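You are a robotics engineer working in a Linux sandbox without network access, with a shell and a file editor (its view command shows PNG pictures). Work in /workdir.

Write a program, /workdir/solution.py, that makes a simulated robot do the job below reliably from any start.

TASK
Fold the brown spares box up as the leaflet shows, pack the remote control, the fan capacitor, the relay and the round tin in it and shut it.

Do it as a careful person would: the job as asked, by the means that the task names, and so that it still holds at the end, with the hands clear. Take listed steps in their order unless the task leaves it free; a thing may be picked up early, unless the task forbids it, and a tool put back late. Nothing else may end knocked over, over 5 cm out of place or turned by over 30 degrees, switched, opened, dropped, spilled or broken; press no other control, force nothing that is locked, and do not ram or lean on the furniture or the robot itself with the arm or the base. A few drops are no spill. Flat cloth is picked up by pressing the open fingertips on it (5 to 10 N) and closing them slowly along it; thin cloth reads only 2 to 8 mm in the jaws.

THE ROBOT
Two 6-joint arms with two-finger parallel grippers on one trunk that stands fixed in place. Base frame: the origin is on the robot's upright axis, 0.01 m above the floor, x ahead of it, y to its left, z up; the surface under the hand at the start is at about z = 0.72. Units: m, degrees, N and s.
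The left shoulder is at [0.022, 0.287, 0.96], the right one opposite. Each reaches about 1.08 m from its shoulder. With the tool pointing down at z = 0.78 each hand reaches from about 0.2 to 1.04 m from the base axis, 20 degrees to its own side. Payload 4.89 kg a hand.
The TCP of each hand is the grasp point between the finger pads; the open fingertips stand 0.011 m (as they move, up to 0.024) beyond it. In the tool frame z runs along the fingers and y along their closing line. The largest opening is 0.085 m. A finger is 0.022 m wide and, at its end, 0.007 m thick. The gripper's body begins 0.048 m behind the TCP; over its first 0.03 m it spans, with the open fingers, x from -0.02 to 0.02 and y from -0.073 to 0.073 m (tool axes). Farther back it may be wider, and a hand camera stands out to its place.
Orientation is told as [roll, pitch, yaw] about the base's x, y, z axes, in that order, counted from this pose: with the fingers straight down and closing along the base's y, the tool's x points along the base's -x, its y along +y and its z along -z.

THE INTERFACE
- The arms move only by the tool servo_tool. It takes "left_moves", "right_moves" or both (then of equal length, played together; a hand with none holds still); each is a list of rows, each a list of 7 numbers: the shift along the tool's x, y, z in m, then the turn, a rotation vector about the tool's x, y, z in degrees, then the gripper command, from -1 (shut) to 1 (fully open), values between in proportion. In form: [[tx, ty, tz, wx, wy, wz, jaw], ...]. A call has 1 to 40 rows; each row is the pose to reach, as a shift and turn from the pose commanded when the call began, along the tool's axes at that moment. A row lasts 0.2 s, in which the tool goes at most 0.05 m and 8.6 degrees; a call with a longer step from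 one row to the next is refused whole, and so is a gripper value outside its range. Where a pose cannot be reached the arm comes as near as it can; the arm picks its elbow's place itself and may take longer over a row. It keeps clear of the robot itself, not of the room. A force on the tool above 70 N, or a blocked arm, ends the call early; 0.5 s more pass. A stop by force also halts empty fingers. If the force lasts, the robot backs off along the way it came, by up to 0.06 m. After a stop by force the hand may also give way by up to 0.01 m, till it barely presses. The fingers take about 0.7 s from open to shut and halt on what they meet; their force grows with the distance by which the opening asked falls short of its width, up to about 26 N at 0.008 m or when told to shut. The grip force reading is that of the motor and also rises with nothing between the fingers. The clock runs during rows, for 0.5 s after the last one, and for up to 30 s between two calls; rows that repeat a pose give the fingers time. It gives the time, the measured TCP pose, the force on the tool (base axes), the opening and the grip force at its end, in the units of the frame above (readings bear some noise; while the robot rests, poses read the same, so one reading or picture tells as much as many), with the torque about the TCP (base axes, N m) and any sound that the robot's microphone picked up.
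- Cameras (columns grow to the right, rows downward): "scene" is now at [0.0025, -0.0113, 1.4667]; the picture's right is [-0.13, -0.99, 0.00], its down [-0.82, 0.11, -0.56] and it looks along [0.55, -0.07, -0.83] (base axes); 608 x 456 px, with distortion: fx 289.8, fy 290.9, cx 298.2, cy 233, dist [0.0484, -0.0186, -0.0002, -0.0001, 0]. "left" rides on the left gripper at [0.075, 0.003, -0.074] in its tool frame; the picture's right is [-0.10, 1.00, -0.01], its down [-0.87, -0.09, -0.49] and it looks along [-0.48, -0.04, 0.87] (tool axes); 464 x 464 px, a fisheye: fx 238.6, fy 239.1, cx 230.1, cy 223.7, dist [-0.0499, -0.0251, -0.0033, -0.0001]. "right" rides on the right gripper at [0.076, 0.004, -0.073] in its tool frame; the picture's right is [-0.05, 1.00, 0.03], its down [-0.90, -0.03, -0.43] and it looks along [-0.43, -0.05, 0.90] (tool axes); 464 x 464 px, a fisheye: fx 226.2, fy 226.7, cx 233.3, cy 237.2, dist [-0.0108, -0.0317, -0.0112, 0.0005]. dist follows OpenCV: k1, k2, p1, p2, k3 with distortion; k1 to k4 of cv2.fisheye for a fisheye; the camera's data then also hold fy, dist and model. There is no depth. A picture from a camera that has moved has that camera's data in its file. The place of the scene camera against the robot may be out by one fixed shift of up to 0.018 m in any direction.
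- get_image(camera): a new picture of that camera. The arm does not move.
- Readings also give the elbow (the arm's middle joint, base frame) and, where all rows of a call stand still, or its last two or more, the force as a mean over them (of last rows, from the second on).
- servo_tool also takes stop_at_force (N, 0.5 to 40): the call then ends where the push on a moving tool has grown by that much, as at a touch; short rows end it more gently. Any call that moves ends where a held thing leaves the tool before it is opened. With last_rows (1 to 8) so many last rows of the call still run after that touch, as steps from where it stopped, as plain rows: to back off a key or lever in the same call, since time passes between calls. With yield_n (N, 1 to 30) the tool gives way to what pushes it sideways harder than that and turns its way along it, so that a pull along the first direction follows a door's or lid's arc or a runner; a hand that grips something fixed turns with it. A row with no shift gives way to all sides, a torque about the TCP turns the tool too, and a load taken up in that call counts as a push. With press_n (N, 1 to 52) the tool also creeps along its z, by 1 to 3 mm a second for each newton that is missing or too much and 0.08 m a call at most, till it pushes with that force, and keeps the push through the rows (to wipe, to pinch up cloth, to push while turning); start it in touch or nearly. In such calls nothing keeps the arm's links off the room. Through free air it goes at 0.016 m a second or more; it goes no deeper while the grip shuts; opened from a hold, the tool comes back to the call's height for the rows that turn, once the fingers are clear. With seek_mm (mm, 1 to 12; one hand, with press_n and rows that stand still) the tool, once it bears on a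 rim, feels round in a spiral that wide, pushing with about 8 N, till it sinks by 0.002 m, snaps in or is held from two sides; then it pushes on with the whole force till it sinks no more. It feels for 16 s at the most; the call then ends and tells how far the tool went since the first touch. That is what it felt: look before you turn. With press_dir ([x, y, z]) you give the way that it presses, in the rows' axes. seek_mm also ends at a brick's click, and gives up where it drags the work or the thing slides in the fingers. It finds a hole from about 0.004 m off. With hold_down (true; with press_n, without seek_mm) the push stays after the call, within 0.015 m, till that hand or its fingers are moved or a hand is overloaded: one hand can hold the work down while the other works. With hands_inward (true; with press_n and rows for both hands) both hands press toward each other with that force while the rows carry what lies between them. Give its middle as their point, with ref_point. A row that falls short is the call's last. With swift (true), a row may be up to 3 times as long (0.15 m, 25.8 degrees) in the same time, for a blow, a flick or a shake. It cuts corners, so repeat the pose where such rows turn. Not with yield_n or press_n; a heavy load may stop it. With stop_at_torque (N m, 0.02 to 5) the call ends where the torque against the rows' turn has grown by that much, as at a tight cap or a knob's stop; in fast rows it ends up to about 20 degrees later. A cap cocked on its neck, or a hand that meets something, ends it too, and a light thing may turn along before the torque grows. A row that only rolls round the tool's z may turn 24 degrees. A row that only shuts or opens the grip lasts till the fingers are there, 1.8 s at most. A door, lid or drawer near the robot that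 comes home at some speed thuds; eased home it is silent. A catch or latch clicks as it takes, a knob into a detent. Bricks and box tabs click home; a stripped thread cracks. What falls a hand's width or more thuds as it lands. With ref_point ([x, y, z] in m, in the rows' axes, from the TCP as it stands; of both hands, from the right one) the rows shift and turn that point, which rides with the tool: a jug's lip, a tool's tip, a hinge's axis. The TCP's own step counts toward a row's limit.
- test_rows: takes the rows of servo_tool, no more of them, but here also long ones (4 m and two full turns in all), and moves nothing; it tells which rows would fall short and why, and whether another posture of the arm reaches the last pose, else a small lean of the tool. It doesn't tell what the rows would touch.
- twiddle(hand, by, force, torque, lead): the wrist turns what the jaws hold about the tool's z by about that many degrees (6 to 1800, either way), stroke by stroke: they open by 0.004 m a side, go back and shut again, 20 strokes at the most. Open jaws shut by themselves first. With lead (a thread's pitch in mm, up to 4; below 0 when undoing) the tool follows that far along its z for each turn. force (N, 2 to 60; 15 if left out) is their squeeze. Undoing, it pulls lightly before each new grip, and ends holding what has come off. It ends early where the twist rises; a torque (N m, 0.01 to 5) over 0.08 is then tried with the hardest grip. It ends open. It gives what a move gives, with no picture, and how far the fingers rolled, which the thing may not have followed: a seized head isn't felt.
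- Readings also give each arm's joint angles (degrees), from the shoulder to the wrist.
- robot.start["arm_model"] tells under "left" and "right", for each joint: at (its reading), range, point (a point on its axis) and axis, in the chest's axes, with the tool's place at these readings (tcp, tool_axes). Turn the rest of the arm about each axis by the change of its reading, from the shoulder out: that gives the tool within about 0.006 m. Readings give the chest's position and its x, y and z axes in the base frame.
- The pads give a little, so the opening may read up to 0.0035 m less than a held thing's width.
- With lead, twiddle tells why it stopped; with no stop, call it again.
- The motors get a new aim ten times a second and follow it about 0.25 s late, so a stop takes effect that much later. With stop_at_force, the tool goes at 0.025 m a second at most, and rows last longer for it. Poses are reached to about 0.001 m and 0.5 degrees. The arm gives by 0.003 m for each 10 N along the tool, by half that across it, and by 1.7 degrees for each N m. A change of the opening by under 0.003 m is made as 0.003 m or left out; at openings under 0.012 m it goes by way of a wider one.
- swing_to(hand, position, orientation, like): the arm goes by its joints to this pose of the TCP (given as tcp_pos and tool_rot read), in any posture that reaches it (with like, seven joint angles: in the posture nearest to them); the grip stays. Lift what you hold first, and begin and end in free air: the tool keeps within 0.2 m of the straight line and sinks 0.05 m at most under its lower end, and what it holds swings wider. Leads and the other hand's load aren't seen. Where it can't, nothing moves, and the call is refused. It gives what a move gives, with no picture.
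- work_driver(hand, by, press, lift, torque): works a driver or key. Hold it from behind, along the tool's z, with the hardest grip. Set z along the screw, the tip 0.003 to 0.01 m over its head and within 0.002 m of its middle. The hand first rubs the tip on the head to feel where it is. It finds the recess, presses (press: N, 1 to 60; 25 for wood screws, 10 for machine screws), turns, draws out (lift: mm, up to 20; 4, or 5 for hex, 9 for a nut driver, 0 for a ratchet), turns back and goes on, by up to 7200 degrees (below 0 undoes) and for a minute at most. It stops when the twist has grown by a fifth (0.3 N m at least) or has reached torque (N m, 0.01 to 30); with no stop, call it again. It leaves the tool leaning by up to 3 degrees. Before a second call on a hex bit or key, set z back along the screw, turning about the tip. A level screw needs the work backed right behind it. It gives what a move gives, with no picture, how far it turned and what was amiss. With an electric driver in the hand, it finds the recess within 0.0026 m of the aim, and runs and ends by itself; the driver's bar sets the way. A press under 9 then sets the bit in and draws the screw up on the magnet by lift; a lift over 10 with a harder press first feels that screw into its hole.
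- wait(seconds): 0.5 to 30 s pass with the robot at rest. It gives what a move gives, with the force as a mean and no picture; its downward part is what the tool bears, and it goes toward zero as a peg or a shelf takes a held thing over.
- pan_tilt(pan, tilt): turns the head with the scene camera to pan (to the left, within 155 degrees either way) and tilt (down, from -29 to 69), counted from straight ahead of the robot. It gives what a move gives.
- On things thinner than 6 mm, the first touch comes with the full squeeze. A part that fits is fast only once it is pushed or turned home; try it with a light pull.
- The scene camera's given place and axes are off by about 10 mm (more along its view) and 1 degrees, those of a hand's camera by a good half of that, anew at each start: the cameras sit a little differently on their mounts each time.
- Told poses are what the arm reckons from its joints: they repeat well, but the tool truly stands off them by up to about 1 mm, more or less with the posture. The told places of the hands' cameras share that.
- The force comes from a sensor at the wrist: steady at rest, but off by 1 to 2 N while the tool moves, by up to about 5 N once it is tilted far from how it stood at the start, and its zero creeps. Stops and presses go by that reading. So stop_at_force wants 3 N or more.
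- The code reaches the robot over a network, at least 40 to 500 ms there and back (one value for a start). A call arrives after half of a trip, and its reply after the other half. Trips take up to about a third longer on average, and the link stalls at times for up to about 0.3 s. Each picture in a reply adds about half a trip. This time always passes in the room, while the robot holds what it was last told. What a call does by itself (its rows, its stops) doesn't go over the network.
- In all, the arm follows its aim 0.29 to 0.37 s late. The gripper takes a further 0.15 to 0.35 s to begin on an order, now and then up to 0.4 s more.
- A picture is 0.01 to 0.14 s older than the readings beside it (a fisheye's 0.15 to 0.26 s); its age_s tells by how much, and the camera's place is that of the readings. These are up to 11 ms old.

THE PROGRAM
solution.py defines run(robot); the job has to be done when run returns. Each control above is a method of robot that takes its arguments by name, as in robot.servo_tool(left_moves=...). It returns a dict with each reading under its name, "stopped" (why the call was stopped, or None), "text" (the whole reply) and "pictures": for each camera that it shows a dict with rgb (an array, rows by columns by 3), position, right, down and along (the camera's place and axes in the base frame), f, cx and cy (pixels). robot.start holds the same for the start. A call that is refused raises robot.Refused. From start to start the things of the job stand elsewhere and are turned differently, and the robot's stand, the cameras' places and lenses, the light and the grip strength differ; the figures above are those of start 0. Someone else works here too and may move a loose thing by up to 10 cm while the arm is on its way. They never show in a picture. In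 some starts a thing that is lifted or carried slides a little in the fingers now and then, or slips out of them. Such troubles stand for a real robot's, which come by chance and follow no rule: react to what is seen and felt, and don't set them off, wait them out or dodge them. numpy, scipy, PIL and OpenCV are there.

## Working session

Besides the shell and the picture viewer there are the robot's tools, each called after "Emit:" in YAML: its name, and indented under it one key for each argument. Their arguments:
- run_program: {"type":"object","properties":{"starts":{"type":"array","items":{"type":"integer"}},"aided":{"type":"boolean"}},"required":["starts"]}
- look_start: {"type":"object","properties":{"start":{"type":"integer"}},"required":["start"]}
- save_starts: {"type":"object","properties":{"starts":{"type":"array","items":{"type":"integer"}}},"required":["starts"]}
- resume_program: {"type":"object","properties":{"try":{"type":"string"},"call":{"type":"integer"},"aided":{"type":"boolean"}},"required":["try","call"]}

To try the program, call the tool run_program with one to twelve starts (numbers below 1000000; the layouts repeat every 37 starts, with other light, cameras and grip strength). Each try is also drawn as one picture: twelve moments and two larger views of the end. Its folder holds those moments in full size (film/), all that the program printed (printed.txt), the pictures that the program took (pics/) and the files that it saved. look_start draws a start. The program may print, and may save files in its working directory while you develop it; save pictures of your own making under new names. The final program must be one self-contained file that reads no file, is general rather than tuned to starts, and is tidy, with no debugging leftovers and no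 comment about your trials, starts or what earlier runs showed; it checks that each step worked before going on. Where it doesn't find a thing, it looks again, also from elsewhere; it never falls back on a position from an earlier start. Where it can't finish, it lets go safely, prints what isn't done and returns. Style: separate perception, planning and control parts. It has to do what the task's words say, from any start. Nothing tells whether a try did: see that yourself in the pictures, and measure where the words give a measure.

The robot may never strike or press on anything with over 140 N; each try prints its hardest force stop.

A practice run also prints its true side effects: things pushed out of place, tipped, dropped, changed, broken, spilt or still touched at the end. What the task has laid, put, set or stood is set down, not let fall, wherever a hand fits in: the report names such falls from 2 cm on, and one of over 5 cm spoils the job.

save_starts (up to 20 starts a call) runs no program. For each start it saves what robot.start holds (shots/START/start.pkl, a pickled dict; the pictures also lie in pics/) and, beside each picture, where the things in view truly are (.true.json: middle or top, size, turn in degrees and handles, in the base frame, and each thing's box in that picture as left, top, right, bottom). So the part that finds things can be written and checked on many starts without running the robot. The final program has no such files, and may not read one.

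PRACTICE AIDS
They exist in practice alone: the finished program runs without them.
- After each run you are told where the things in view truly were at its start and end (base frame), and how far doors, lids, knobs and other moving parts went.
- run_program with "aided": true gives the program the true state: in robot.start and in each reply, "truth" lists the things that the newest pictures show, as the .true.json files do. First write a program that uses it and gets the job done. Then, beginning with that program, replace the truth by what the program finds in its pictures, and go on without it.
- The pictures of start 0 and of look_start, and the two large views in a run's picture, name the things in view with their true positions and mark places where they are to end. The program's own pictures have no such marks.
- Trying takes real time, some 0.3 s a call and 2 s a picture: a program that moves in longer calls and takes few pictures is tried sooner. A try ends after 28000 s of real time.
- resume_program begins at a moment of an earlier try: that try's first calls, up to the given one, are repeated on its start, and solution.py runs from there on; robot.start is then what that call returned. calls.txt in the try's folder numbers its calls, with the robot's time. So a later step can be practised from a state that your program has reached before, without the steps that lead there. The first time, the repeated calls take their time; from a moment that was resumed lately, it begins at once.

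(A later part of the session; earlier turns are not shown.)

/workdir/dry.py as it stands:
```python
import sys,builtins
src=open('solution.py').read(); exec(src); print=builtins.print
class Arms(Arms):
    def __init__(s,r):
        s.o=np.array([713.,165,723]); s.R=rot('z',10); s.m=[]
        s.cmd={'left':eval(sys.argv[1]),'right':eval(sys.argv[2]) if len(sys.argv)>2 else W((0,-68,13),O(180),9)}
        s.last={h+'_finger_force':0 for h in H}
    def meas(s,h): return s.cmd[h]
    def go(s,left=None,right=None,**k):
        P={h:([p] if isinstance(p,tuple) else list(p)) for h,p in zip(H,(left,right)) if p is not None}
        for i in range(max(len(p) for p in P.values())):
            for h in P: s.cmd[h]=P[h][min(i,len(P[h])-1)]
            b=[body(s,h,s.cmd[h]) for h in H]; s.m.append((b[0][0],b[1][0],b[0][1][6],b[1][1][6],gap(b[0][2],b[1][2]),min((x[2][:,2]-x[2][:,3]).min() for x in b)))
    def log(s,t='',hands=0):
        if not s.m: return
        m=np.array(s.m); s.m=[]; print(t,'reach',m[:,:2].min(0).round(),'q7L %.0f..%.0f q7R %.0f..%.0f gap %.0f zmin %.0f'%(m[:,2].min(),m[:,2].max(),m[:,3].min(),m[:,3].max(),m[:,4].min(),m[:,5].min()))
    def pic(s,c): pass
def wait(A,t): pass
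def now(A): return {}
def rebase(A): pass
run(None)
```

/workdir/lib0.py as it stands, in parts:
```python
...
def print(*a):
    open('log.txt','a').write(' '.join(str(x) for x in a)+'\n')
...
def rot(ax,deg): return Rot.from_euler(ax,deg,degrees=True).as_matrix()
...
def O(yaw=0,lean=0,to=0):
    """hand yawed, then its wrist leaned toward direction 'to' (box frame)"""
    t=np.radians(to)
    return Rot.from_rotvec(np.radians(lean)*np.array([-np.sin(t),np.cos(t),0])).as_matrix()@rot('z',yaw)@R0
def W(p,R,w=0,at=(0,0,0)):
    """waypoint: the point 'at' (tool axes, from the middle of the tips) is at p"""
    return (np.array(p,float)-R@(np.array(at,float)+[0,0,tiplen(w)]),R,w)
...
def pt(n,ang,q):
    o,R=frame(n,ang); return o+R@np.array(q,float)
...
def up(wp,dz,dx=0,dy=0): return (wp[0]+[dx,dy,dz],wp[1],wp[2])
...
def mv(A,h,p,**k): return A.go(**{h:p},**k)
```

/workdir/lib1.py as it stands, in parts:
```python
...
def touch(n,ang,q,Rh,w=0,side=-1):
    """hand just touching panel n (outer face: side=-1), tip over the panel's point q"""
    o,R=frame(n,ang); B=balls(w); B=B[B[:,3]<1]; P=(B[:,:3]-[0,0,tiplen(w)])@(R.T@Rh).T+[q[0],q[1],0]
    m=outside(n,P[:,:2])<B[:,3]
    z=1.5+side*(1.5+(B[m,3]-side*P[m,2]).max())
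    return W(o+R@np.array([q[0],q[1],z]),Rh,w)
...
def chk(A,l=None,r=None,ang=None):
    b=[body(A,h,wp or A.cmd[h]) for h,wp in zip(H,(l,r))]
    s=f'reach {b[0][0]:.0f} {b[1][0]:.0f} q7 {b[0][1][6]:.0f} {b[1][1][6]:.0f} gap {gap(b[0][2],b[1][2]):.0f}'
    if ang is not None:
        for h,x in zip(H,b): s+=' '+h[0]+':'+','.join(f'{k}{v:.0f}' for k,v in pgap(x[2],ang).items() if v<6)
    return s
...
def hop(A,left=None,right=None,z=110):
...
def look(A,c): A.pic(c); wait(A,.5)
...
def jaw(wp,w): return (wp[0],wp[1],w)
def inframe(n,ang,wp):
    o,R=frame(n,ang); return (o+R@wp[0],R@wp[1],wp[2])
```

View /workdir/v/a.png

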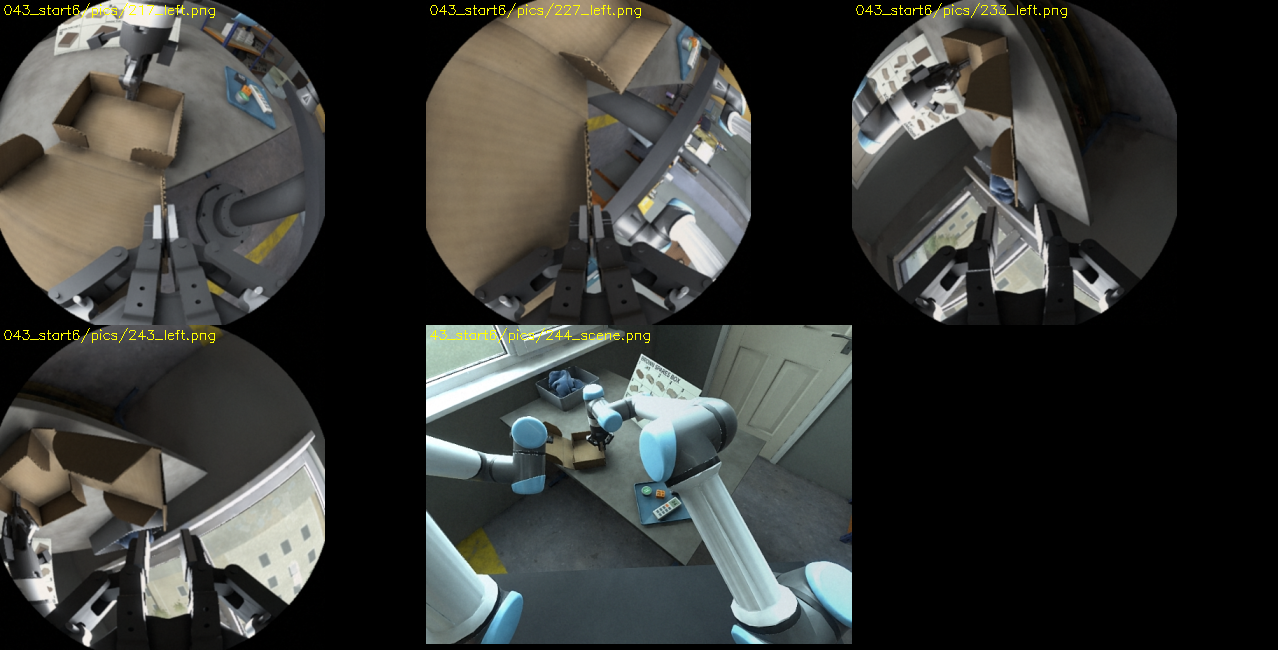

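```bash
cd /workdir && cat > e.py <<'E'
def run(robot):
    A=Arms(robot); A.o[2]=723; A.cmd={h:A.meas(h) for h in H}; h='left'; A.log('start')
    lg=lambda t:A.log(t+' w%.1f f%.1f'%(A.meas(h)[2],A.last[h+'_finger_force']))
    A.cmd['right']=jaw(A.cmd['right'],0)
    ang={'BW':42}; Rl=O(0,90,90)
    g=lambda a,gap,b=6:inframe('LID',ang,W((0,257.9-a,(gap+3+b)/2-b),Rl,gap+3+b))
    hop(A,left=g(-50,28),z=230); lg('at')
    mv(A,h,[g(-22,27),g(-10,32),g(5,34)],v=5,hold=1); lg('a5')
    mv(A,h,[g(20,30,3),g(30,22,0)],v=5,hold=1); lg('a34')
    mv(A,h,[g(34,16,0),g(34,3,0)],v=3,hold=1); mv(A,h,jaw(g(34,3,0),0)); lg('sq')
    wait(A,8); A.pic(h)
    mv(A,h,[g(34,36),g(-10,50)],v=10,hold=1); lg('open'); mv(A,h,g(-50,50),v=10,hold=1); lg('done'); A.pic(h); wait(A,.5)
    mv(A,'right',jaw(A.cmd['right'],25)); hop(A,right=W((0,-85,35),O(-90,48,-90),70,at=(11,0,0)),z=120); mv(A,'right',W((0,-74,35),O(-90,48,-90),70,at=(11,0,0)),v=5); look(A,'right')
    def f(b,l): return touch('LID',{'BW':b,'LID':l},(0,124.6+118),O(0,np.interp(b+l,(42,180),(65,20)),90))
    mv(A,h,up(f(30,0),30,30)); mv(A,h,f(34,0))
    mv(A,h,[f(b,0) for b in range(36,91,4)],v=15,hold=1); lg('b90')
    for l0 in (0,20,40,60):
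        mv(A,h,[f(90,l0+k) for k in (4,8,12,16,20)],v=10,hold=1); lg('l%d'%(l0+20))
    A.pic('right')
    mv(A,h,[f(90,l) for l in (83,86,88,90,91)],v=5,hold=2); lg('l91')
    mv(A,h,up(A.cmd[h],100),v=10); wait(A,3); lg('off'); A.pic('right')
E
cat lib0.py lib1.py e.py > solution.py; python3 dry.py "W((-73,183,192),O(0,30,180))"
```

```text
  hop gap 173 reach 302 84 q7 -28 -161 gap 245 l: r:
at w37.0 f0.0 reach [287.  84.] q7L -28..6 q7R -161..-161 gap 173 zmin 13
a5 w43.0 f0.0 reach [311.  84.] q7L -26..-23 q7R -161..-161 gap 192 zmin 13
a34 w25.0 f0.0 reach [321.  84.] q7L -21..-21 q7R -161..-161 gap 177 zmin 13
sq w0.0 f0.0 reach [324.  84.] q7L -21..-21 q7R -161..-161 gap 177 zmin 13
open w59.0 f0.0 reach [314.  84.] q7L -23..-20 q7R -161..-161 gap 166 zmin 13
done w59.0 f0.0 reach [303.  84.] q7L -27..-27 q7R -161..-161 gap 237 zmin 13
  hop gap 213 reach 303 161 q7 -27 95 gap 301 l: r:
b90 w0.0 f0.0 reach [271.  74.] q7L -43..-8 q7R -161..96 gap 158 zmin 13
l20 w0.0 f0.0 reach [300. 159.] q7L -5..2 q7R 96..96 gap 109 zmin 19
l40 w0.0 f0.0 reach [284. 159.] q7L 3..9 q7R 96..96 gap 71 zmin 19
l60 w0.0 f0.0 reach [268. 159.] q7L 10..14 q7R 96..96 gap 46 zmin 19
l80 w0.0 f0.0 reach [254. 159.] q7L 14..17 q7R 96..96 gap 17 zmin 19
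l91 w0.0 f0.0 reach [248. 159.] q7L 17..18 q7R 96..96 gap 3 zmin 19
off w0.0 f0.0 reach [229. 159.] q7L 18..18 q7R 96..96 gap 25 zmin 19
```

Emit:
resume_program:
  try: "043_start6"
  call: 185
  aided: true

```text
start 6: the program crashed; ended at 515 s after 24 calls; force stops 1, the hardest at 86 N; side effects: spares box front is still touched; spares box lid is still touched; picture: runs/044_start6/film.png
truly, at the start (base frame, m): brown spares box middle [0.706, 0.164, 0.724], turned -34.0 degrees; remote control middle [0.39, -0.173, 0.736], turned -148.0 degrees; brown spares box inside top [0.707, 0.166, 0.726], turned -34.0 degrees; fan capacitor middle [0.477, -0.215, 0.737], turned -2.0 degrees; relay middle [0.457, -0.154, 0.737], turned -102.0 degrees; round tin middle [0.471, -0.098, 0.736], turned -61.0 degrees; brown spares box left back ear middle [0.658, 0.314, 0.724], turned to 0.0 degrees (shut 90.0, open 0.0); brown spares box left side middle [0.603, 0.233, 0.724], turned to -0.0 degrees (shut 90.0, open 0.0); brown spares box left lid wing middle [0.722, 0.388, 0.724], turned to 0.0 degrees (shut 90.0, open 0.0); brown spares box back wall middle [0.761, 0.246, 0.724], turned to -0.0 degrees (shut 90.0, open 0.0); brown spares box left front ear middle [0.549, 0.152, 0.724], turned to -0.0 degrees (shut 90.0, open 0.0); brown spares box lid middle [0.813, 0.323, 0.724], turned to -0.0 degrees (shut 90.0, open 0.0); brown spares box front wall middle [0.651, 0.083, 0.724], turned to -0.0 degrees (shut 90.0, open 0.0); blue picking tray middle [0.433, -0.169, 0.729], turned -174.0 degrees; brown spares box wall top middle [0.634, 0.058, 0.724], turned to -0.0 degrees (shut 90.0, open 0.0); brown spares box lid flap middle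 [0.862, 0.396, 0.724], turned to 0.0 degrees (shut 90.0, open 0.0)
truly, at the end (base frame, m): brown spares box middle [0.715, 0.165, 0.737], turned 10.0 degrees; remote control middle [0.39, -0.173, 0.736], turned -148.0 degrees; brown spares box inside top [0.714, 0.166, 0.738], turned 10.0 degrees; fan capacitor middle [0.477, -0.215, 0.737], turned -2.0 degrees; relay middle [0.457, -0.154, 0.737], turned -102.0 degrees; round tin middle [0.471, -0.098, 0.736], turned -61.0 degrees; brown spares box front wall middle [0.727, 0.09, 0.75], turned to 89.7 degrees (shut 90.0, open 0.0); brown spares box inner wall middle [0.726, 0.097, 0.754], turned to 104.5 degrees (shut 90.0, open 0.0); brown spares box wall top middle [0.728, 0.089, 0.778], turned to 74.4 degrees (shut 90.0, open 0.0); brown spares box lid flap middle [0.724, 0.112, 0.865], turned to 103.7 degrees (shut 90.0, open 0.0); brown spares box lid middle [0.713, 0.173, 0.843], turned to 39.7 degrees (shut 90.0, open 0.0); brown spares box right lid wing middle [0.808, 0.173, 0.83], turned to 86.6 degrees (shut 90.0, open 0.0); brown spares box left lid wing middle [0.621, 0.142, 0.83], turned to 76.9 degrees (shut 90.0, open 0.0); brown spares box left side middle [0.619, 0.144, 0.763], turned to 88.0 degrees (shut 90.0, open 0.0); brown spares box right side middle [0.811, 0.176, 0.763], turned to 88.9 degrees (shut 90.0, open 0.0); brown spares box back wall middle [0.704, 0.229, 0.775], turned to 91.3 degrees (shut 90.0, open 0.0)
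truly, parts that move: brown spares box left back ear turns from 90 (shut) to 0 (open) degrees: 0 at the start, 0 to 91 on the way, 90.9 at the end; brown spares box left side turns from 90 (shut) to 0 (open) degrees: -0 at the start, -0 to 89.2 on the way, 88 at the end; brown spares box left lid wing turns from 90 (shut) to 0 (open) degrees: 0 at the start, -0.1 to 148.4 on the way, 76.9 at the end; brown spares box back wall turns from 90 (shut) to 0 (open) degrees: -0 at the start, -0 to 91.3 on the way, 91.3 at the end; brown spares box left front ear turns from 90 (shut) to 0 (open) degrees: -0 at the start, -0 to 89.6 on the way, 89.6 at the end; brown spares box lid turns from 90 (shut) to 0 (open) degrees: -0 at the start, -0.6 to 40.6 on the way, 39.7 at the end; brown spares box front wall turns from 90 (shut) to 0 (open) degrees: -0 at the start, -0 to 89.9 on the way, 89.7 at the end; brown spares box wall top turns from 90 (shut) to 0 (open) degrees: -0 at the start, -0 to 89.3 on the way, 74.4 at the end
Traceback (most recent call last):
  File "solution.py", line 234, in run
    mv(A,h,[f(90,l0+k) for k in (4,8,12,16,20)],v=10,hold=1); lg('l%d'%(l0+20))
    ~~^^^^^^^^^^^^^^^^^^^^^^^^^^^^^^^^^^^^^^^^^^^^^^^^^^^^^^
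  File "solution.py", line 107, in mv
    def mv(A,h,p,**k): return A.go(**{h:p},**k)
                              ~~~~^^^^^^^^^^^^^
  File "solution.py", line 70, in go
    if 'out of reach' in s.last['text'] or (s.last['stopped'] and 'stop_at_force' not in kw and 'held thing' not in s.last['text']): s.log('ABORT'); raise RuntimeError('abort')
                                                                                                                                                     ^^^^^^^^^^^^^^^^^^^^^^^^^^^
RuntimeError: abort
```

```bash
cd /workdir && ./LL | sed -E 's/R\[[^]]*\] //' | cut -c1-250; ./P 3 0.7; cat runs/044_start6/calls.txt | tail -32 | tr '\n' ';'
```

```text
runs/044_start6
start t=454/135 L[-74.  182.  192.5] F[ 0.5 -0.7  1. ] F[-0.6 -0.1 18.7] box[ 0.   0.  -0.2] -0.0 tilt0 LW=81.9 FL=67.8
  hop gap 158 reach 299 84 q7 -29 -161 gap 249 l: r:None1,FW-3,WT-2,IW-4
at w36.7 f0.1 t=458/142 L[  0.4 240.  167.9] F[-1.5 -0.6  0.9] F[ 1.1 -0.1 18.1] box[ 0.   0.  -0.2] -0.0 tilt0 LID=0.5 FL=67.8
a5 w43.9 f0.2 t=462/148 L[  0.6 197.6 133.4] F[-2.1  1.   2.8] F[ 2.2  0.  18.8] box[ 0.   0.  -0.2] -0.0 tilt0 LID=0.6 LW=81.9 RW=86.6 FL=96.1
a34 w23.2 f3.3 t=464/153 L[  0.4 180.7 114.1] F[-0.9  1.1  2.1] F[ 1.7  0.  18.2] box[-0.1 -0.2 -0.2] 0.3 tilt0 LID=1.3 LW=81.9 RW=86.6 FL=143.1
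sq w7.2 f12.1 t=472/168 L[  0.9 184.4 105.3] F[-2.8  1.9  3.8] F[ 0.4 -1.9 18.8] box[-0.1 -0.2 -0.2] 0.3 tilt0 LID=1.1 LW=81.9 RW=86.6 FL=172.0
open w59.2 f0.1 t=483/192 L[  0.3 202.6 149.2] F[-2.6 -0.4  0.6] F[ 0.9 -2.2 18.6] box[-0.1 -0.2 -0.2] 0.3 tilt0 LID=0.6 RW=86.6 FL=104.1
done w59.2 f0.1 t=485/195 L[  0.4 232.8 175.9] F[-2.8 -0.7  0.6] F[ 0.9 -1.9 18.5] box[-0.1 -0.2 -0.2] 0.3 tilt0 LID=0.6 FL=104.1
  hop gap 214 reach 300 160 q7 -27 96 gap 301 l: r:
b90 w0.0 f28.6 t=508/223 L[ -0.1  83.4 172.7] F[-2.4  0.9  1.1] F[ 1.1 -1.  -0.8] box[-1.4 -1.3  2.2] 0.3 tilt2 BW=81.9 LID=4.6 LW=81.9 RW=86.6 FL=104.1
l20 w0.0 f28.5 t=510/227 L[  0.4  35.  167.7] F[-2.1  1.2  2.1] F[ 1.5 -1.  -0.8] box[-1.5 -0.7  4.5] 0.1 tilt4 BW=90.5 LID=14.2 LW=81.9 RW=86.6 FL=104.1
l40 w0.0 f28.8 t=512/231 L[ -0.2  -2.2 147.3] F[-2.1  1.3  1.6] F[ 1.5 -1.7 -0.9] box[-2.1 -0.4  5.5] -0.0 tilt5 BW=90.5 LID=35.7 LW=81.9 RW=86.6 FL=103.9
l60 w0.0 f27.9 t=514/235 L[  1.2 -23.7 143.6] F[-13.4  20.7  58.9] F[ 4.3 -5.9 -4. ] box[-1.2 -1.6 11.2] 0.0 tilt10 WT=77.3 IW=101.7 BW=91.1 LID=40.6 LW=77.6 RW=86.6 FL=103.8
   !! ['stopped in row 2 (left hand): the force on the tool passed its limit at 86 N (the readings are from after the stop); the commanded pose is now the measured one']
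ABORT t=515/238 L[  2.3 -24.9 145.5] F[-2.   3.   8.4] F[ 1.2 -1.7 -1.2] box[ 0.4 -2.7 11.8] -0.3 tilt10 WT=74.4 IW=104.5 BW=91.3 LID=39.7 LW=76.9 RW=86.6 FL=103.7
178 436.7 s wait;179 438.8 s servo_tool;180 440.1 s servo_tool;181 445.3 s servo_tool;182 448.9 s wait;183 451.7 s servo_tool;184 453.0 s servo_tool;185 454.4 s servo_tool;186 458.4 s servo_tool;187 461.9 s servo_tool;188 464.5 s servo_tool;189 466.4 s servo_tool;190 472.2 s servo_tool;191 480.8 s wait;192 480.9 s get_image;193 483.3 s servo_tool;194 485.1 s servo_tool;195 485.1 s get_image;196 486.3 s wait;197 487.6 s servo_tool;198 496.4 s servo_tool;199 497.8 s servo_tool;200 499.1 s servo_tool;201 499.2 s get_image;202 500.3 s wait;203 503.2 s servo_tool;204 504.1 s servo_tool;205 507.9 s servo_tool;206 510.1 s servo_tool;207 512.0 s servo_tool;208 514.0 s servo_tool;209 514.9 s servo_tool;
```

View /workdir/v/a.png

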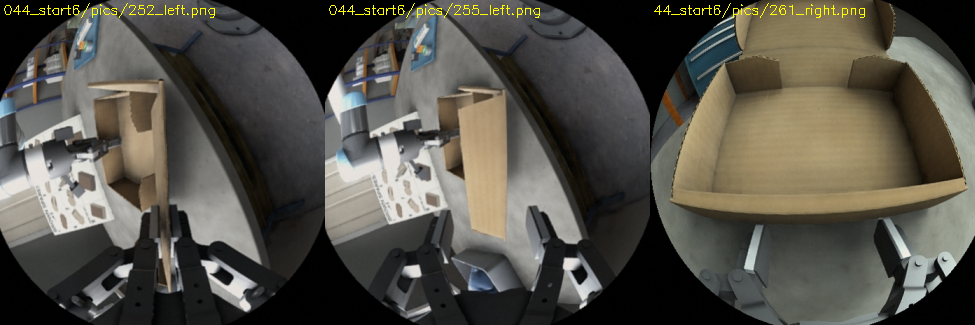

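```bash
cd /workdir && cat > e.py <<'E'
def run(robot):
    A=Arms(robot); A.o[2]=723; A.cmd={h:A.meas(h) for h in H}; h='left'; A.log('start')
    lg=lambda t:A.log(t+' w%.1f f%.1f'%(A.meas(h)[2],A.last[h+'_finger_force']))
    A.cmd['right']=jaw(A.cmd['right'],0)
    ang={'BW':42}; Rl=O(0,90,90)
    for sx in (-1,1):
        R=rot('z',-sx*50)@Rl
        g=lambda a,z,b=6,k=0:inframe('LID',ang,W(np.array((sx*(92-a+8.4),124.6+88,(z+1.5+b)/2-b))-R[:,2]*k,R,z+1.5+b))
        hop(A,left=g(-30,30,k=30),z=230); lg('at')
        mv(A,h,[g(-20,30),g(-9,34),g(0,35),g(12,33,4)],v=5,hold=1); lg('a12')
        mv(A,h,[g(22,27,2),g(30,23,0)],v=5,hold=1); lg('a30')
        mv(A,h,[g(46,23,0)],v=5); mv(A,h,g(46,19,0),hold=2); lg('sq'); print(chk(A,ang={'BW':42,'FL':68}))
        wait(A,4)
        mv(A,h,[g(40,50,3),g(-20,52,4)],v=10,hold=1); lg('open'); mv(A,h,g(-20,52,4,30),v=10,hold=1); lg('done')
    mv(A,'right',jaw(A.cmd['right'],25)); hop(A,right=W((0,-85,45),O(-90,48,-90),70,at=(11,0,0)),z=120); mv(A,'right',W((0,-73.5,45),O(-90,48,-90),70,at=(11,0,0)),v=5); look(A,'right')
    def f(b,l): return touch('LID',{'BW':b,'LID':l},(0,124.6+118),O(0,np.interp(b+l,(42,180),(65,30)),90))
    hop(A,left=up(f(30,0),30,30),z=240); mv(A,h,f(34,0))
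    mv(A,h,[f(b,0) for b in range(36,91,4)],v=15,hold=1); lg('b90')
    for l0 in (0,20,30,40,50):
        mv(A,h,[f(90,l0+k) for k in (5,10)],v=10,hold=1,stop_at_force=8); lg('l%d'%(l0+10))
        if A.last['stopped']: break
    A.pic('right')
E
cat lib0.py lib1.py e.py > solution.py; sed -i "s/s.last={h+'_finger_force':0 for h in H}/s.last={'stopped':None,**{h+'_finger_force':0 for h in H}}/" dry.py; python3 dry.py "W((-73,183,192),O(0,30,180))" | cut -c1-100
```

```text
  hop gap 173 reach 646 84 q7 27 -161 gap 227 l: r:
at w37.5 f0.0 reach [458.  84.] q7L 6..27 q7R -161..-161 gap 173 zmin 13
a12 w38.5 f0.0 reach [566.  84.] q7L 31..33 q7R -161..-161 gap 175 zmin 13
a30 w24.5 f0.0 reach [549.  84.] q7L 33..33 q7R -161..-161 gap 172 zmin 13
sq w20.5 f0.0 reach [532.  84.] q7L 33..33 q7R -161..-161 gap 166 zmin 13
reach 532 84 q7 33 -161 gap 169 l:LID-0,LW0,FL1 r:
open w57.5 f0.0 reach [535.  84.] q7L 33..34 q7R -161..-161 gap 154 zmin 13
done w57.5 f0.0 reach [631.  84.] q7L 30..30 q7R -161..-161 gap 212 zmin 13
  hop gap 183 reach -87 84 q7 -43 -161 gap 210 l: r:
at w37.5 f0.0 reach [-102.   84.] q7L -43..30 q7R -161..-161 gap 183 zmin 13
a12 w38.5 f0.0 reach [-53.  84.] q7L -43..-43 q7R -161..-161 gap 175 zmin 13
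a30 w24.5 f0.0 reach [-12.  84.] q7L -43..-43 q7R -161..-161 gap 172 zmin 13
sq w20.5 f0.0 reach [12. 84.] q7L -43..-43 q7R -161..-161 gap 166 zmin 13
reach 12 84 q7 -43 -161 gap 169 l:LID-0,RW0,FL1 r:
open w57.5 f0.0 reach [-52.  84.] q7L -42..-42 q7R -161..-161 gap 154 zmin 13
done w57.5 f0.0 reach [-75.  84.] q7L -43..-43 q7R -161..-161 gap 195 zmin 13
  hop gap 199 reach -75 162 q7 -43 95 gap 272 l: r:
  hop gap 274 reach 271 159 q7 -43 96 gap 302 l: r:
b90 w0.0 f0.0 reach [-92.  74.] q7L -43..-11 q7R -161..96 gap 157 zmin 13
l10 w0.0 f0.0 reach [312. 159.] q7L -7..-4 q7R 96..96 gap 129 zmin 29
l30 w0.0 f0.0 reach [301. 159.] q7L 2..4 q7R 96..96 gap 88 zmin 29
l40 w0.0 f0.0 reach [295. 159.] q7L 5..7 q7R 96..96 gap 71 zmin 29
l50 w0.0 f0.0 reach [289. 159.] q7L 8..9 q7R 96..96 gap 60 zmin 29
l60 w0.0 f0.0 reach [283. 159.] q7L 10..11 q7R 96..96 gap 52 zmin 29
```

Emit:
resume_program:
  try: "043_start6"
  call: 185
  aided: true

```text
start 6: the program crashed; ended at 458 s after 1 calls; force stops 0; side effects: spares box front is still touched; spares box inner is still touched; picture: runs/045_start6/film.png
truly, at the start (base frame, m): brown spares box middle [0.706, 0.164, 0.724], turned -34.0 degrees; remote control middle [0.39, -0.173, 0.736], turned -148.0 degrees; brown spares box inside top [0.707, 0.166, 0.726], turned -34.0 degrees; fan capacitor middle [0.477, -0.215, 0.737], turned -2.0 degrees; relay middle [0.457, -0.154, 0.737], turned -102.0 degrees; round tin middle [0.471, -0.098, 0.736], turned -61.0 degrees; brown spares box left back ear middle [0.658, 0.314, 0.724], turned to 0.0 degrees (shut 90.0, open 0.0); brown spares box left side middle [0.603, 0.233, 0.724], turned to -0.0 degrees (shut 90.0, open 0.0); brown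 spares box left lid wing middle [0.722, 0.388, 0.724], turned to 0.0 degrees (shut 90.0, open 0.0); brown spares box back wall middle [0.761, 0.246, 0.724], turned to -0.0 degrees (shut 90.0, open 0.0); brown spares box left front ear middle [0.549, 0.152, 0.724], turned to -0.0 degrees (shut 90.0, open 0.0); brown spares box lid middle [0.813, 0.323, 0.724], turned to -0.0 degrees (shut 90.0, open 0.0); brown spares box front wall middle [0.651, 0.083, 0.724], turned to -0.0 degrees (shut 90.0, open 0.0); blue picking tray middle [0.433, -0.169, 0.729], turned -174.0 degrees; brown spares box wall top middle [0.634, 0.058, 0.724], turned to -0.0 degrees (shut 90.0, open 0.0); brown spares box lid flap middle [0.862, 0.396, 0.724], turned to 0.0 degrees (shut 90.0, open 0.0)
truly, at the end (base frame, m): brown spares box middle [0.714, 0.167, 0.724], turned 10.0 degrees; remote control middle [0.39, -0.173, 0.736], turned -148.0 degrees; brown spares box inside top [0.713, 0.169, 0.726], turned 10.0 degrees; fan capacitor middle [0.477, -0.215, 0.737], turned -2.0 degrees; relay middle [0.457, -0.154, 0.737], turned -102.0 degrees; round tin middle [0.471, -0.098, 0.736], turned -61.0 degrees; brown spares box front wall middle [0.726, 0.097, 0.751], turned to 89.8 degrees (shut 90.0, open 0.0); brown spares box inner wall middle [0.725, 0.103, 0.751], turned to 91.3 degrees (shut 90.0, open 0.0); brown spares box wall top middle [0.726, 0.1, 0.777], turned to 89.3 degrees (shut 90.0, open 0.0); brown spares box right front ear middle [0.792, 0.112, 0.751], turned to 89.6 degrees (shut 90.0, open 0.0); brown spares box left lid wing middle [0.594, 0.298, 0.821], turned to 81.9 degrees (shut 90.0, open 0.0); brown spares box right side middle [0.809, 0.184, 0.751],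 turned to 89.2 degrees (shut 90.0, open 0.0); brown spares box left side middle [0.618, 0.15, 0.751], turned to 89.2 degrees (shut 90.0, open 0.0); brown spares box right back ear middle [0.768, 0.246, 0.751], turned to 90.4 degrees (shut 90.0, open 0.0); brown spares box left back ear middle [0.635, 0.222, 0.751], turned to 91.0 degrees (shut 90.0, open 0.0); brown spares box back wall middle [0.698, 0.257, 0.742], turned to 41.7 degrees (shut 90.0, open 0.0)
truly, parts that move: brown spares box left back ear turns from 90 (shut) to 0 (open) degrees: 0 at the start, 0 to 91 on the way, 91 at the end; brown spares box left side turns from 90 (shut) to 0 (open) degrees: -0 at the start, -0 to 89.2 on the way, 89.2 at the end; brown spares box left lid wing turns from 90 (shut) to 0 (open) degrees: 0 at the start, 0 to 81.9 on the way, 81.9 at the end; brown spares box back wall turns from 90 (shut) to 0 (open) degrees: -0 at the start, -0 to 41.7 on the way, 41.7 at the end; brown spares box left front ear turns from 90 (shut) to 0 (open) degrees: -0 at the start, -0 to -0 on the way, -0 at the end; brown spares box lid turns from 90 (shut) to 0 (open) degrees: -0 at the start, -0 to -0 on the way, -0 at the end; brown spares box front wall turns from 90 (shut) to 0 (open) degrees: -0 at the start, -0 to 89.8 on the way, 89.8 at the end; brown spares box wall top turns from 90 (shut) to 0 (open) degrees: -0 at the start, -0 to 89.3 on the way, 89.3 at the end
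Traceback (most recent call last):
  File "solution.py", line 225, in run
    hop(A,left=g(-30,30,k=30),z=230); lg('at')
    ~~~^^^^^^^^^^^^^^^^^^^^^^^^^^^^^
  File "solution.py", line 177, in hop
    A.go(**P)
    ~~~~^^^^^
  File "solution.py", line 70, in go
    if 'out of reach' in s.last['text'] or (s.last['stopped'] and 'stop_at_force' not in kw and 'held thing' not in s.last['text']): s.log('ABORT'); raise RuntimeError('abort')
                                                                                                                                                     ^^^^^^^^^^^^^^^^^^^^^^^^^^^
RuntimeError: abort
```

```bash
cd /workdir && ./LL | sed -E 's/R\[[^]]*\] //' | cut -c1-250; ./P 3 0.9; cat runs/045_start6/calls.txt | tail -12 | tr '\n' ';'
```

```text
runs/045_start6
start t=454/2 L[-74.  182.  192.5] F[ 0.5 -0.7  1. ] F[-0.6 -0.1 18.7] box[ 0.   0.  -0.2] -0.0 tilt0 LW=81.9 FL=67.8
  hop gap 158 reach 645 84 q7 26 -161 gap 229 l: r:None1,FW-3,WT-2,IW-4
   !! ["left hand out of reach, approached as far as the arm can: row 16 (row 16: the arm would meet the robot's body; short by 0.016 m and 0.0 degrees)"]
ABORT t=458/9 L[-152.8  182.7  132.8] F[-1.5 -1.2  2.4] F[ 0.9 -2.  18. ] box[-0.1  0.1 -0.2] 0.1 tilt0 BW=41.7 LW=81.9
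175 431.2 s servo_tool;176 435.5 s servo_tool;177 435.6 s get_image;178 436.7 s wait;179 438.8 s servo_tool;180 440.1 s servo_tool;181 445.3 s servo_tool;182 448.9 s wait;183 451.7 s servo_tool;184 453.0 s servo_tool;185 454.4 s servo_tool;186 458.4 s servo_tool;[ WARN:0@0.011] global loadsave.cpp:275 findDecoder imread_('runs/045_start6/pics/*.png'): can't open/read file: check file path/integrity
Traceback (most recent call last):
  File "/workdir/mont.py", line 18, in <module>
    mont(sys.argv[4:],sys.argv[1],int(sys.argv[2]),float(sys.argv[3]))
    ~~~~^^^^^^^^^^^^^^^^^^^^^^^^^^^^^^^^^^^^^^^^^^^^^^^^^^^^^^^^^^^^^^
  File "/workdir/mont.py", line 7, in mont
    im=cv2.resize(im,None,fx=scale,fy=scale,interpolation=cv2.INTER_CUBIC if scale>1 else cv2.INTER_AREA)
cv2.error: OpenCV(4.12.0) /io/opencv/modules/imgproc/src/resize.cpp:4208: error: (-215:Assertion failed) !ssize.empty() in function 'resize'
```

View /workdir/v/a.png

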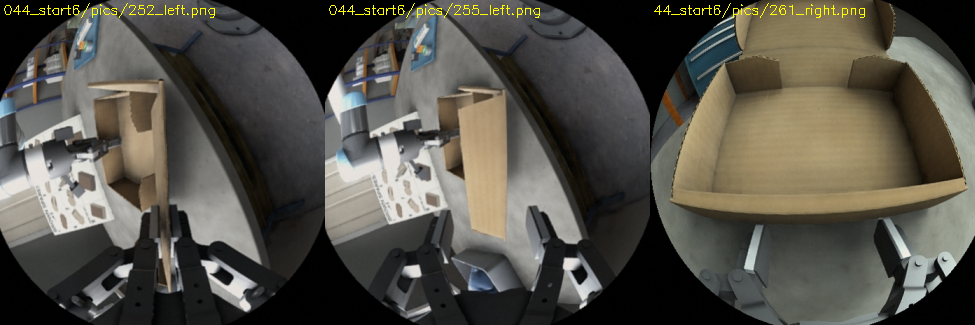

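```bash
cd /workdir && python3 - <<'E'
s=open('e.py').read()
a=s.index("        R=rot('z',-sx*50)"); b=s.index("    mv(A,'right',jaw(A.cmd['right'],25))")
s=s[:a]+'''        def g(a,z,b=6,k=0):
            R=rot('z',-sx*np.interp(a,(-25,35),(5,34)))@Rl
            return inframe('LID',ang,W((sx*(92-a),124.6+96+k,(z+1.5+b)/2-b),R,z+1.5+b,at=(11*sx,0,0)))
        hop(A,left=g(-30,30,k=40),z=230); lg('at')
        mv(A,h,g(-30,30)); mv(A,h,[g(-20,30),g(-9,34),g(0,35),g(12,33,4)],v=5,hold=1); lg('a12')
        mv(A,h,[g(22,27,2),g(29,20,0)],v=5,hold=1); lg('a30')
        mv(A,h,[g(34,15,0)],v=5,hold=2); lg('sq'); print(chk(A,ang={'BW':42,'FL':68}))
        wait(A,4)
        mv(A,h,[g(30,40,3),g(-20,42,4)],v=10,hold=1); lg('open'); mv(A,h,g(-20,42,4,40),v=10,hold=1); lg('done')
'''+s[b:]
open('e.py','w').write(s)
E
cat lib0.py lib1.py e.py > solution.py; python3 dry.py "W((-73,183,192),O(0,30,180))" | cut -c1-100 | head -16
```

```text
  hop gap 173 reach 473 84 q7 -27 -161 gap 231 l: r:
at w37.5 f0.0 reach [442.  84.] q7L -27..6 q7R -161..-161 gap 173 zmin 13
a12 w38.5 f0.0 reach [485.  84.] q7L -22..0 q7R -161..-161 gap 180 zmin 13
a30 w21.5 f0.0 reach [536.  84.] q7L 6..11 q7R -161..-161 gap 179 zmin 13
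sq w16.5 f0.0 reach [537.  84.] q7L 14..14 q7R -161..-161 gap 179 zmin 13
reach 537 84 q7 14 -161 gap 179 l:LID-0,LW-0,FL-2 r:
open w47.5 f0.0 reach [488.  84.] q7L -18..13 q7R -161..-161 gap 168 zmin 13
done w47.5 f0.0 reach [477.  84.] q7L -23..-23 q7R -161..-161 gap 222 zmin 13
  hop gap 212 reach 158 84 q7 -24 -161 gap 229 l: r:
at w37.5 f0.0 reach [140.  84.] q7L -24..-23 q7R -161..-161 gap 212 zmin 13
a12 w38.5 f0.0 reach [108.  84.] q7L -33..-21 q7R -161..-161 gap 180 zmin 13
a30 w21.5 f0.0 reach [82. 84.] q7L -37..-35 q7R -161..-161 gap 179 zmin 13
sq w16.5 f0.0 reach [76. 84.] q7L -38..-38 q7R -161..-161 gap 179 zmin 13
reach 76 84 q7 -38 -161 gap 179 l:LID-0,RW-0,FL-2 r:
open w47.5 f0.0 reach [82. 84.] q7L -37..-22 q7R -161..-161 gap 168 zmin 13
done w47.5 f0.0 reach [154.  84.] q7L -25..-25 q7R -161..-161 gap 221 zmin 13
```

Emit:
resume_program:
  try: "043_start6"
  call: 185
  aided: true

```text
start 6: the program ran to its end; ended at 529 s after 31 calls; force stops 0; side effects: spares box front is still touched; spares box lid is still touched; picture: runs/046_start6/film.png
truly, at the start (base frame, m): brown spares box middle [0.706, 0.164, 0.724], turned -34.0 degrees; remote control middle [0.39, -0.173, 0.736], turned -148.0 degrees; brown spares box inside top [0.707, 0.166, 0.726], turned -34.0 degrees; fan capacitor middle [0.477, -0.215, 0.737], turned -2.0 degrees; relay middle [0.457, -0.154, 0.737], turned -102.0 degrees; round tin middle [0.471, -0.098, 0.736], turned -61.0 degrees; brown spares box left back ear middle [0.658, 0.314, 0.724], turned to 0.0 degrees (shut 90.0, open 0.0); brown spares box left side middle [0.603, 0.233, 0.724], turned to -0.0 degrees (shut 90.0, open 0.0); brown spares box left lid wing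 middle [0.722, 0.388, 0.724], turned to 0.0 degrees (shut 90.0, open 0.0); brown spares box back wall middle [0.761, 0.246, 0.724], turned to -0.0 degrees (shut 90.0, open 0.0); brown spares box left front ear middle [0.549, 0.152, 0.724], turned to -0.0 degrees (shut 90.0, open 0.0); brown spares box lid middle [0.813, 0.323, 0.724], turned to -0.0 degrees (shut 90.0, open 0.0); brown spares box front wall middle [0.651, 0.083, 0.724], turned to -0.0 degrees (shut 90.0, open 0.0); blue picking tray middle [0.433, -0.169, 0.729], turned -174.0 degrees; brown spares box wall top middle [0.634, 0.058, 0.724], turned to -0.0 degrees (shut 90.0, open 0.0); brown spares box lid flap middle [0.862, 0.396, 0.724], turned to 0.0 degrees (shut 90.0, open 0.0)
truly, at the end (base frame, m): brown spares box middle [0.71, 0.167, 0.73], turned 10.0 degrees; remote control middle [0.39, -0.173, 0.736], turned -148.0 degrees; brown spares box inside top [0.71, 0.169, 0.731], turned 10.0 degrees; fan capacitor middle [0.477, -0.215, 0.737], turned -2.0 degrees; relay middle [0.457, -0.154, 0.737], turned -102.0 degrees; round tin middle [0.471, -0.098, 0.736], turned -61.0 degrees; brown spares box inner wall middle [0.722, 0.102, 0.752], turned to 91.6 degrees (shut 90.0, open 0.0); brown spares box wall top middle [0.723, 0.096, 0.777], turned to 87.6 degrees (shut 90.0, open 0.0); brown spares box lid middle [0.709, 0.175, 0.819], turned to 57.7 degrees (shut 90.0, open 0.0); brown spares box lid flap middle [0.722, 0.1, 0.835], turned to 67.6 degrees (shut 90.0, open 0.0); brown spares box right lid wing middle [0.801, 0.179, 0.803], turned to 92.4 degrees (shut 90.0, open 0.0); brown spares box left lid wing middle [0.621, 0.147, 0.803], turned to 92.8 degrees (shut 90.0, open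 0.0); brown spares box back wall middle [0.698, 0.235, 0.762], turned to 90.5 degrees (shut 90.0, open 0.0); brown spares box right side middle [0.806, 0.182, 0.756], turned to 89.2 degrees (shut 90.0, open 0.0); brown spares box left side middle [0.615, 0.148, 0.756], turned to 89.2 degrees (shut 90.0, open 0.0); brown spares box left back ear middle [0.632, 0.22, 0.762], turned to 90.9 degrees (shut 90.0, open 0.0)
truly, parts that move: brown spares box left back ear turns from 90 (shut) to 0 (open) degrees: 0 at the start, 0 to 91 on the way, 90.9 at the end; brown spares box left side turns from 90 (shut) to 0 (open) degrees: -0 at the start, -0 to 89.2 on the way, 89.2 at the end; brown spares box left lid wing turns from 90 (shut) to 0 (open) degrees: 0 at the start, 0 to 156.8 on the way, 92.8 at the end; brown spares box back wall turns from 90 (shut) to 0 (open) degrees: -0 at the start, -0 to 90.5 on the way, 90.5 at the end; brown spares box left front ear turns from 90 (shut) to 0 (open) degrees: -0 at the start, -0 to -0 on the way, -0 at the end; brown spares box lid turns from 90 (shut) to 0 (open) degrees: -0 at the start, -0.4 to 57.7 on the way, 57.7 at the end; brown spares box front wall turns from 90 (shut) to 0 (open) degrees: -0 at the start, -0 to 89.9 on the way, 89.5 at the end; brown spares box wall top turns from 90 (shut) to 0 (open) degrees: -0 at the start, -0 to 89.3 on the way, 87.6 at the end
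```

```bash
cd /workdir && ./L 1 400| sed -E 's/R\[[^]]*\] //;s/ (LS|RS|RFE|LFE|FW|WT|IW|LBE|RBE)=(8[789]|9[01])\.[0-9]//g' | cut -c1-250; cat runs/046_start6/calls.txt | tail -12 | tr '\n' ';'
```

```text
runs/046_start6
start t=454/2 L[-74.  182.  192.5] F[ 0.5 -0.7  1. ] F[-0.6 -0.1 18.7] box[ 0.   0.  -0.2] -0.0 tilt0 LW=81.9 FL=67.8
  hop gap 158 reach 470 84 q7 -27 -161 gap 234 l: r:None1,FW-3,WT-2,IW-4
at w38.0 f0.1 t=458/9 L[-132.2  204.   135.3] F[-2.1 -0.5  1. ] F[ 1.4  0.2 18.2] box[ 0.   0.  -0.2] -0.0 tilt0 LW=81.9 FL=67.8
a12 w38.9 f0.1 t=462/16 L[-90.1 169.4 109.2] F[-4.  -0.7  1.4] F[ 0.9 -1.8 19. ] box[ 0.   0.  -0.2] -0.0 tilt0 LID=0.2 LW=112.9 FL=67.8
a30 w21.6 f1.0 t=464/19 L[-72.6 171.4 104.5] F[-5.2 -0.5  2. ] F[ 1.1  0.6 18.9] box[ 0.7  0.2 -0.2] -0.6 tilt0 LID=-0.2 LW=144.7 FL=67.7
sq w16.4 f1.5 t=466/22 L[-67.  173.1 102.3] F[-4.  -1.4  1.8] F[ 2.   0.5 17.1] box[ 1.   0.1 -0.2] -0.6 tilt0 LID=-0.4 LW=156.8 FL=67.7
reach 535 84 q7 13 -161 gap 181 l:LID-0,LW-0,FL-2 r:None1,FW1
open w47.2 f0.1 t=473/35 L[-122.5  169.5  113.6] F[-2.4 -1.1  1.5] F[-0.1 -2.2 18.7] box[ 1.   0.1 -0.2] -0.6 tilt0 LID=-0.4 LW=92.9 FL=67.6
done w47.2 f0.0 t=474/38 L[-122.2  198.5  140.5] F[-3.  -1.3  1. ] F[ 0.2 -1.7 19.3] box[ 1.   0.1 -0.2] -0.6 tilt0 LW=92.9 FL=67.6
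  hop gap 213 reach 155 84 q7 -24 -161 gap 231 l: r:None1,FW-3,WT-2,IW-4
at w37.3 f0.0 t=478/44 L[134.  203.7 135.8] F[-2.7 -0.3  1. ] F[ 0.5 -2.6 18.9] box[ 0.9 -0.1 -0.2] -0.6 tilt0 RW=86.6 FL=67.6
a12 w38.3 f0.0 t=482/51 L[ 90.9 169.9 108.6] F[-0.6 -0.2  0.1] F[ 0.1 -1.5 18.8] box[ 0.7 -0.1 -0.2] -0.6 tilt0 LID=-0.4 RW=110.5 FL=67.6
a30 w20.0 f1.1 t=484/55 L[ 73.8 172.2 105.1] F[1.1 1.8 1.9] F[-0.3 -2.  18.6] box[-0.9  0.4 -0.2] 0.6 tilt0 LID=-0.2 RW=144.5 FL=67.6
sq w15.7 f2.3 t=486/58 L[ 68.4 173.2 102.8] F[0.2 1.5 1.2] F[ 0.5 -1.8 19.6] box[-1.6  0.5 -0.2] 1.2 tilt0 LID=-0.3 RW=155.7 FL=67.6
reach 73 84 q7 -38 -161 gap 181 l:LID-0,RW-0,FL-2 r:None1,FW1
open w48.1 f0.2 t=493/73 L[123.4 169.1 114.6] F[-2.5 -0.5  1. ] F[ 1.8 -1.1 18.4] box[-1.6  0.2 -0.2] 1.2 tilt0 LID=-0.3 RW=92.4 FL=67.6
done w48.1 f0.1 t=494/76 L[123.1 198.9 141.2] F[-2.4 -0.1  0.3] F[-0.6 -2.2 20.6] box[-1.6  0.2 -0.2] 1.2 tilt0 RW=92.4 FL=67.6
  hop gap 211 reach 151 161 q7 -25 96 gap 287 l: r:
  hop gap 288 reach 268 158 q7 -43 97 gap 302 l: r:FW0
b90 w0.0 f28.4 t=519/100 L[  0.   83.5 173.1] F[-2.4  0.6  1.2] F[ 1.1 -0.7 -0.9] box[-2.9 -0.7  1.8] 0.3 tilt2 BW=82.3 LID=4.7 LW=92.8 RW=92.4 FL=67.6
l10 w0.0 f28.9 t=521/104 L[  0.4  56.  172.1] F[-2.6  0.8  1. ] F[ 1.6 -1.  -0.8] box[-3.  -0.2  2.5] -0.0 tilt2 BW=90.4 LID=5.7 LW=92.8 RW=92.4 FL=67.6
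l30 w0.0 f29.1 t=524/109 L[  0.1  15.8 158.9] F[-1.8  0.9  2.9] F[ 1.6 -1.  -0.7] box[-3.1  0.4  3.8] 0.3 tilt4 BW=90.5 LID=25.5 LW=92.8 RW=92.4 FL=67.6
l40 w0.0 f29.2 t=525/112 L[  0.3  -2.6 147. ] F[-2.4  0.6  2.1] F[ 1.4 -1.6 -1.1] box[-3.1  0.4  4.5] 0.3 tilt4 BW=90.5 LID=36.3 LW=92.8 RW=92.4 FL=67.6
l50 w0.0 f29.3 t=527/115 L[  0.2 -18.  132.6] F[-2.   0.9  1.9] F[ 1.2 -1.5 -1.1] box[-3.7  0.7  5.5] 0.1 tilt4 BW=90.5 LID=47.1 LW=92.8 RW=92.4 FL=67.6
l60 w0.0 f29.2 t=529/118 L[  0.1 -29.6 116.7] F[-1.9  0.8  1.9] F[ 1.5 -1.4 -1.3] box[-3.7  0.7  5.5] 0.1 tilt5 BW=90.5 LID=57.7 LW=92.8 RW=92.4 FL=67.6
205 507.1 s servo_tool;206 507.2 s get_image;207 508.6 s wait;208 513.9 s servo_tool;209 514.9 s servo_tool;210 518.6 s servo_tool;211 520.7 s servo_tool;212 523.5 s servo_tool;213 525.3 s servo_tool;214 527.1 s servo_tool;215 528.8 s servo_tool;216 528.9 s get_image;
```

```bash
cd /workdir && cat > e.py <<'E'
def run(robot):
    A=Arms(robot); A.o[2]=723; A.cmd={h:A.meas(h) for h in H}; h='left'; A.log('start'); lg=A.log
    def f(b,l,s,lean,gap=0): return W(pt('LID',{'BW':b,'LID':l},(0,124.6+s,-gap)),O(0,lean,90),80,at=(0,-40-(7 if lean>180-b-l else 0),0))
    def v(l,s=72):
        U=pt('LID',{'BW':90,'LID':l},(0,124.6+s,0)); lean=np.degrees(np.arccos((74-U[1])/80))
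        return W(U,O(0,lean,90),80,at=(0,-40,0))
    hop(A,left=f(42,0,110,85,25),z=200); lg('at')
    mv(A,h,[f(b,(b-42)*.3,110-(b-42)*.6,85-(b-42)*.3) for b in range(42,91,4)],v=15,hold=1); lg('b90')
    mv(A,h,[f(90,l,np.interp(l,(15,40),(81,72)),np.interp(l,(15,65),(70,32))) for l in range(20,61,5)]+[v(67)],v=10,hold=1); lg('l67')
    Rr=O(-90,45,-90); r=lambda l,a,d:W(pt('FL',{'BW':90,'LID':l,'FL':a},(0,257.9+d,0)),Rr,70,at=(11,0,0))
    mv(A,'right',[up(A.cmd['right'],0,0,-30),r(67,35,29)]); look(A,'right'); lg('r')
    mv(A,'right',[r(67,a,28) for a in range(50,111,5)],v=5,hold=1); lg('in')
    A.go(left=[v(l) for l in (69,71,73,75)],right=[r(69,109,26),r(71,108,23),r(73,106,20),r(75,104,17)],v=2,hold=1); lg('l75'); A.pic('right')
    mv(A,'right',[up(A.cmd['right'],0,0,-30),W((0,-90,45),Rr,70,at=(11,0,0))],v=10,hold=1); lg('back')
    mv(A,h,[v(l,70) for l in (78,81,84,87)],v=3,hold=1); lg('l87')
    mv(A,h,[v(l,70) for l in (88,89,90,91,92)],v=1,hold=2); lg('l92')
    mv(A,h,up(A.cmd[h],100,0,30),v=10); wait(A,3); lg('off'); A.pic('right')
E
cat lib0.py lib1.py e.py > solution.py; python3 dry.py "W((123,199,141),O(0,48,90))" "W((0,-73.5,45),O(-90,48,-90),70,at=(11,0,0))" | cut -c1-100 | head -16
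```

```text
  hop gap 277 reach 243 159 q7 -78 96 gap 289 l:LID-0,FL-2 r:
at reach [186. 159.] q7L -78..-19 q7R 96..96 gap 277 zmin -16
b90 reach [249. 159.] q7L -77..-21 q7R 96..96 gap 130 zmin 2
l67 reach [301. 159.] q7L -15..6 q7R 96..96 gap 84 zmin 29
r reach [301. 159.] q7L 6..6 q7R 93..96 gap 86 zmin 29
in reach [301. 152.] q7L 6..6 q7R 97..99 gap 61 zmin 39
l75 reach [294. 152.] q7L 7..8 q7R 98..99 gap 61 zmin 36
back reach [294. 162.] q7L 8..8 q7R 95..95 gap 88 zmin 30
l87 reach [293. 162.] q7L 8..9 q7R 95..95 gap 91 zmin 23
l92 reach [293. 162.] q7L 9..9 q7R 95..95 gap 90 zmin 17
off reach [288. 162.] q7L 6..6 q7R 95..95 gap 114 zmin 30
```

```bash
cd /workdir && python3 - <<'E'
s=open('e.py').read()
s=s.replace("def f(b,l,s,lean,gap=0): return W(pt('LID',{'BW':b,'LID':l},(0,124.6+s,-gap)),O(0,lean,90),80,at=(0,-40-(7 if lean>180-b-l else 0),0))",
"def f(b,l,s,lean,gap=0):\n        w=np.interp(b,(55,90),(20,80)); return W(pt('LID',{'BW':b,'LID':l},(0,124.6+s,-gap)),O(0,lean,90),w,at=(0,-w/2-(7 if lean<180-b-l else 0),0))")
s=s.replace("f(42,0,110,85,25)","f(42,0,115,78,20)").replace("110-(b-42)*.6,85-(b-42)*.3","115-(b-42)*.7,78-(b-42)*.16")
open('e.py','w').write(s)
E
cat lib0.py lib1.py e.py > solution.py; python3 dry.py "W((123,199,141),O(0,48,90))" "W((0,-73.5,45),O(-90,48,-90),70,at=(11,0,0))" | cut -c1-100 | head -4
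```

```text
  hop gap 281 reach 270 159 q7 -64 96 gap 291 l: r:
at reach [186. 159.] q7L -64..-19 q7R 96..96 gap 281 zmin 29
b90 reach [275. 159.] q7L -63..-21 q7R 96..96 gap 133 zmin 29
l67 reach [301. 159.] q7L -16..6 q7R 96..96 gap 84 zmin 29
```

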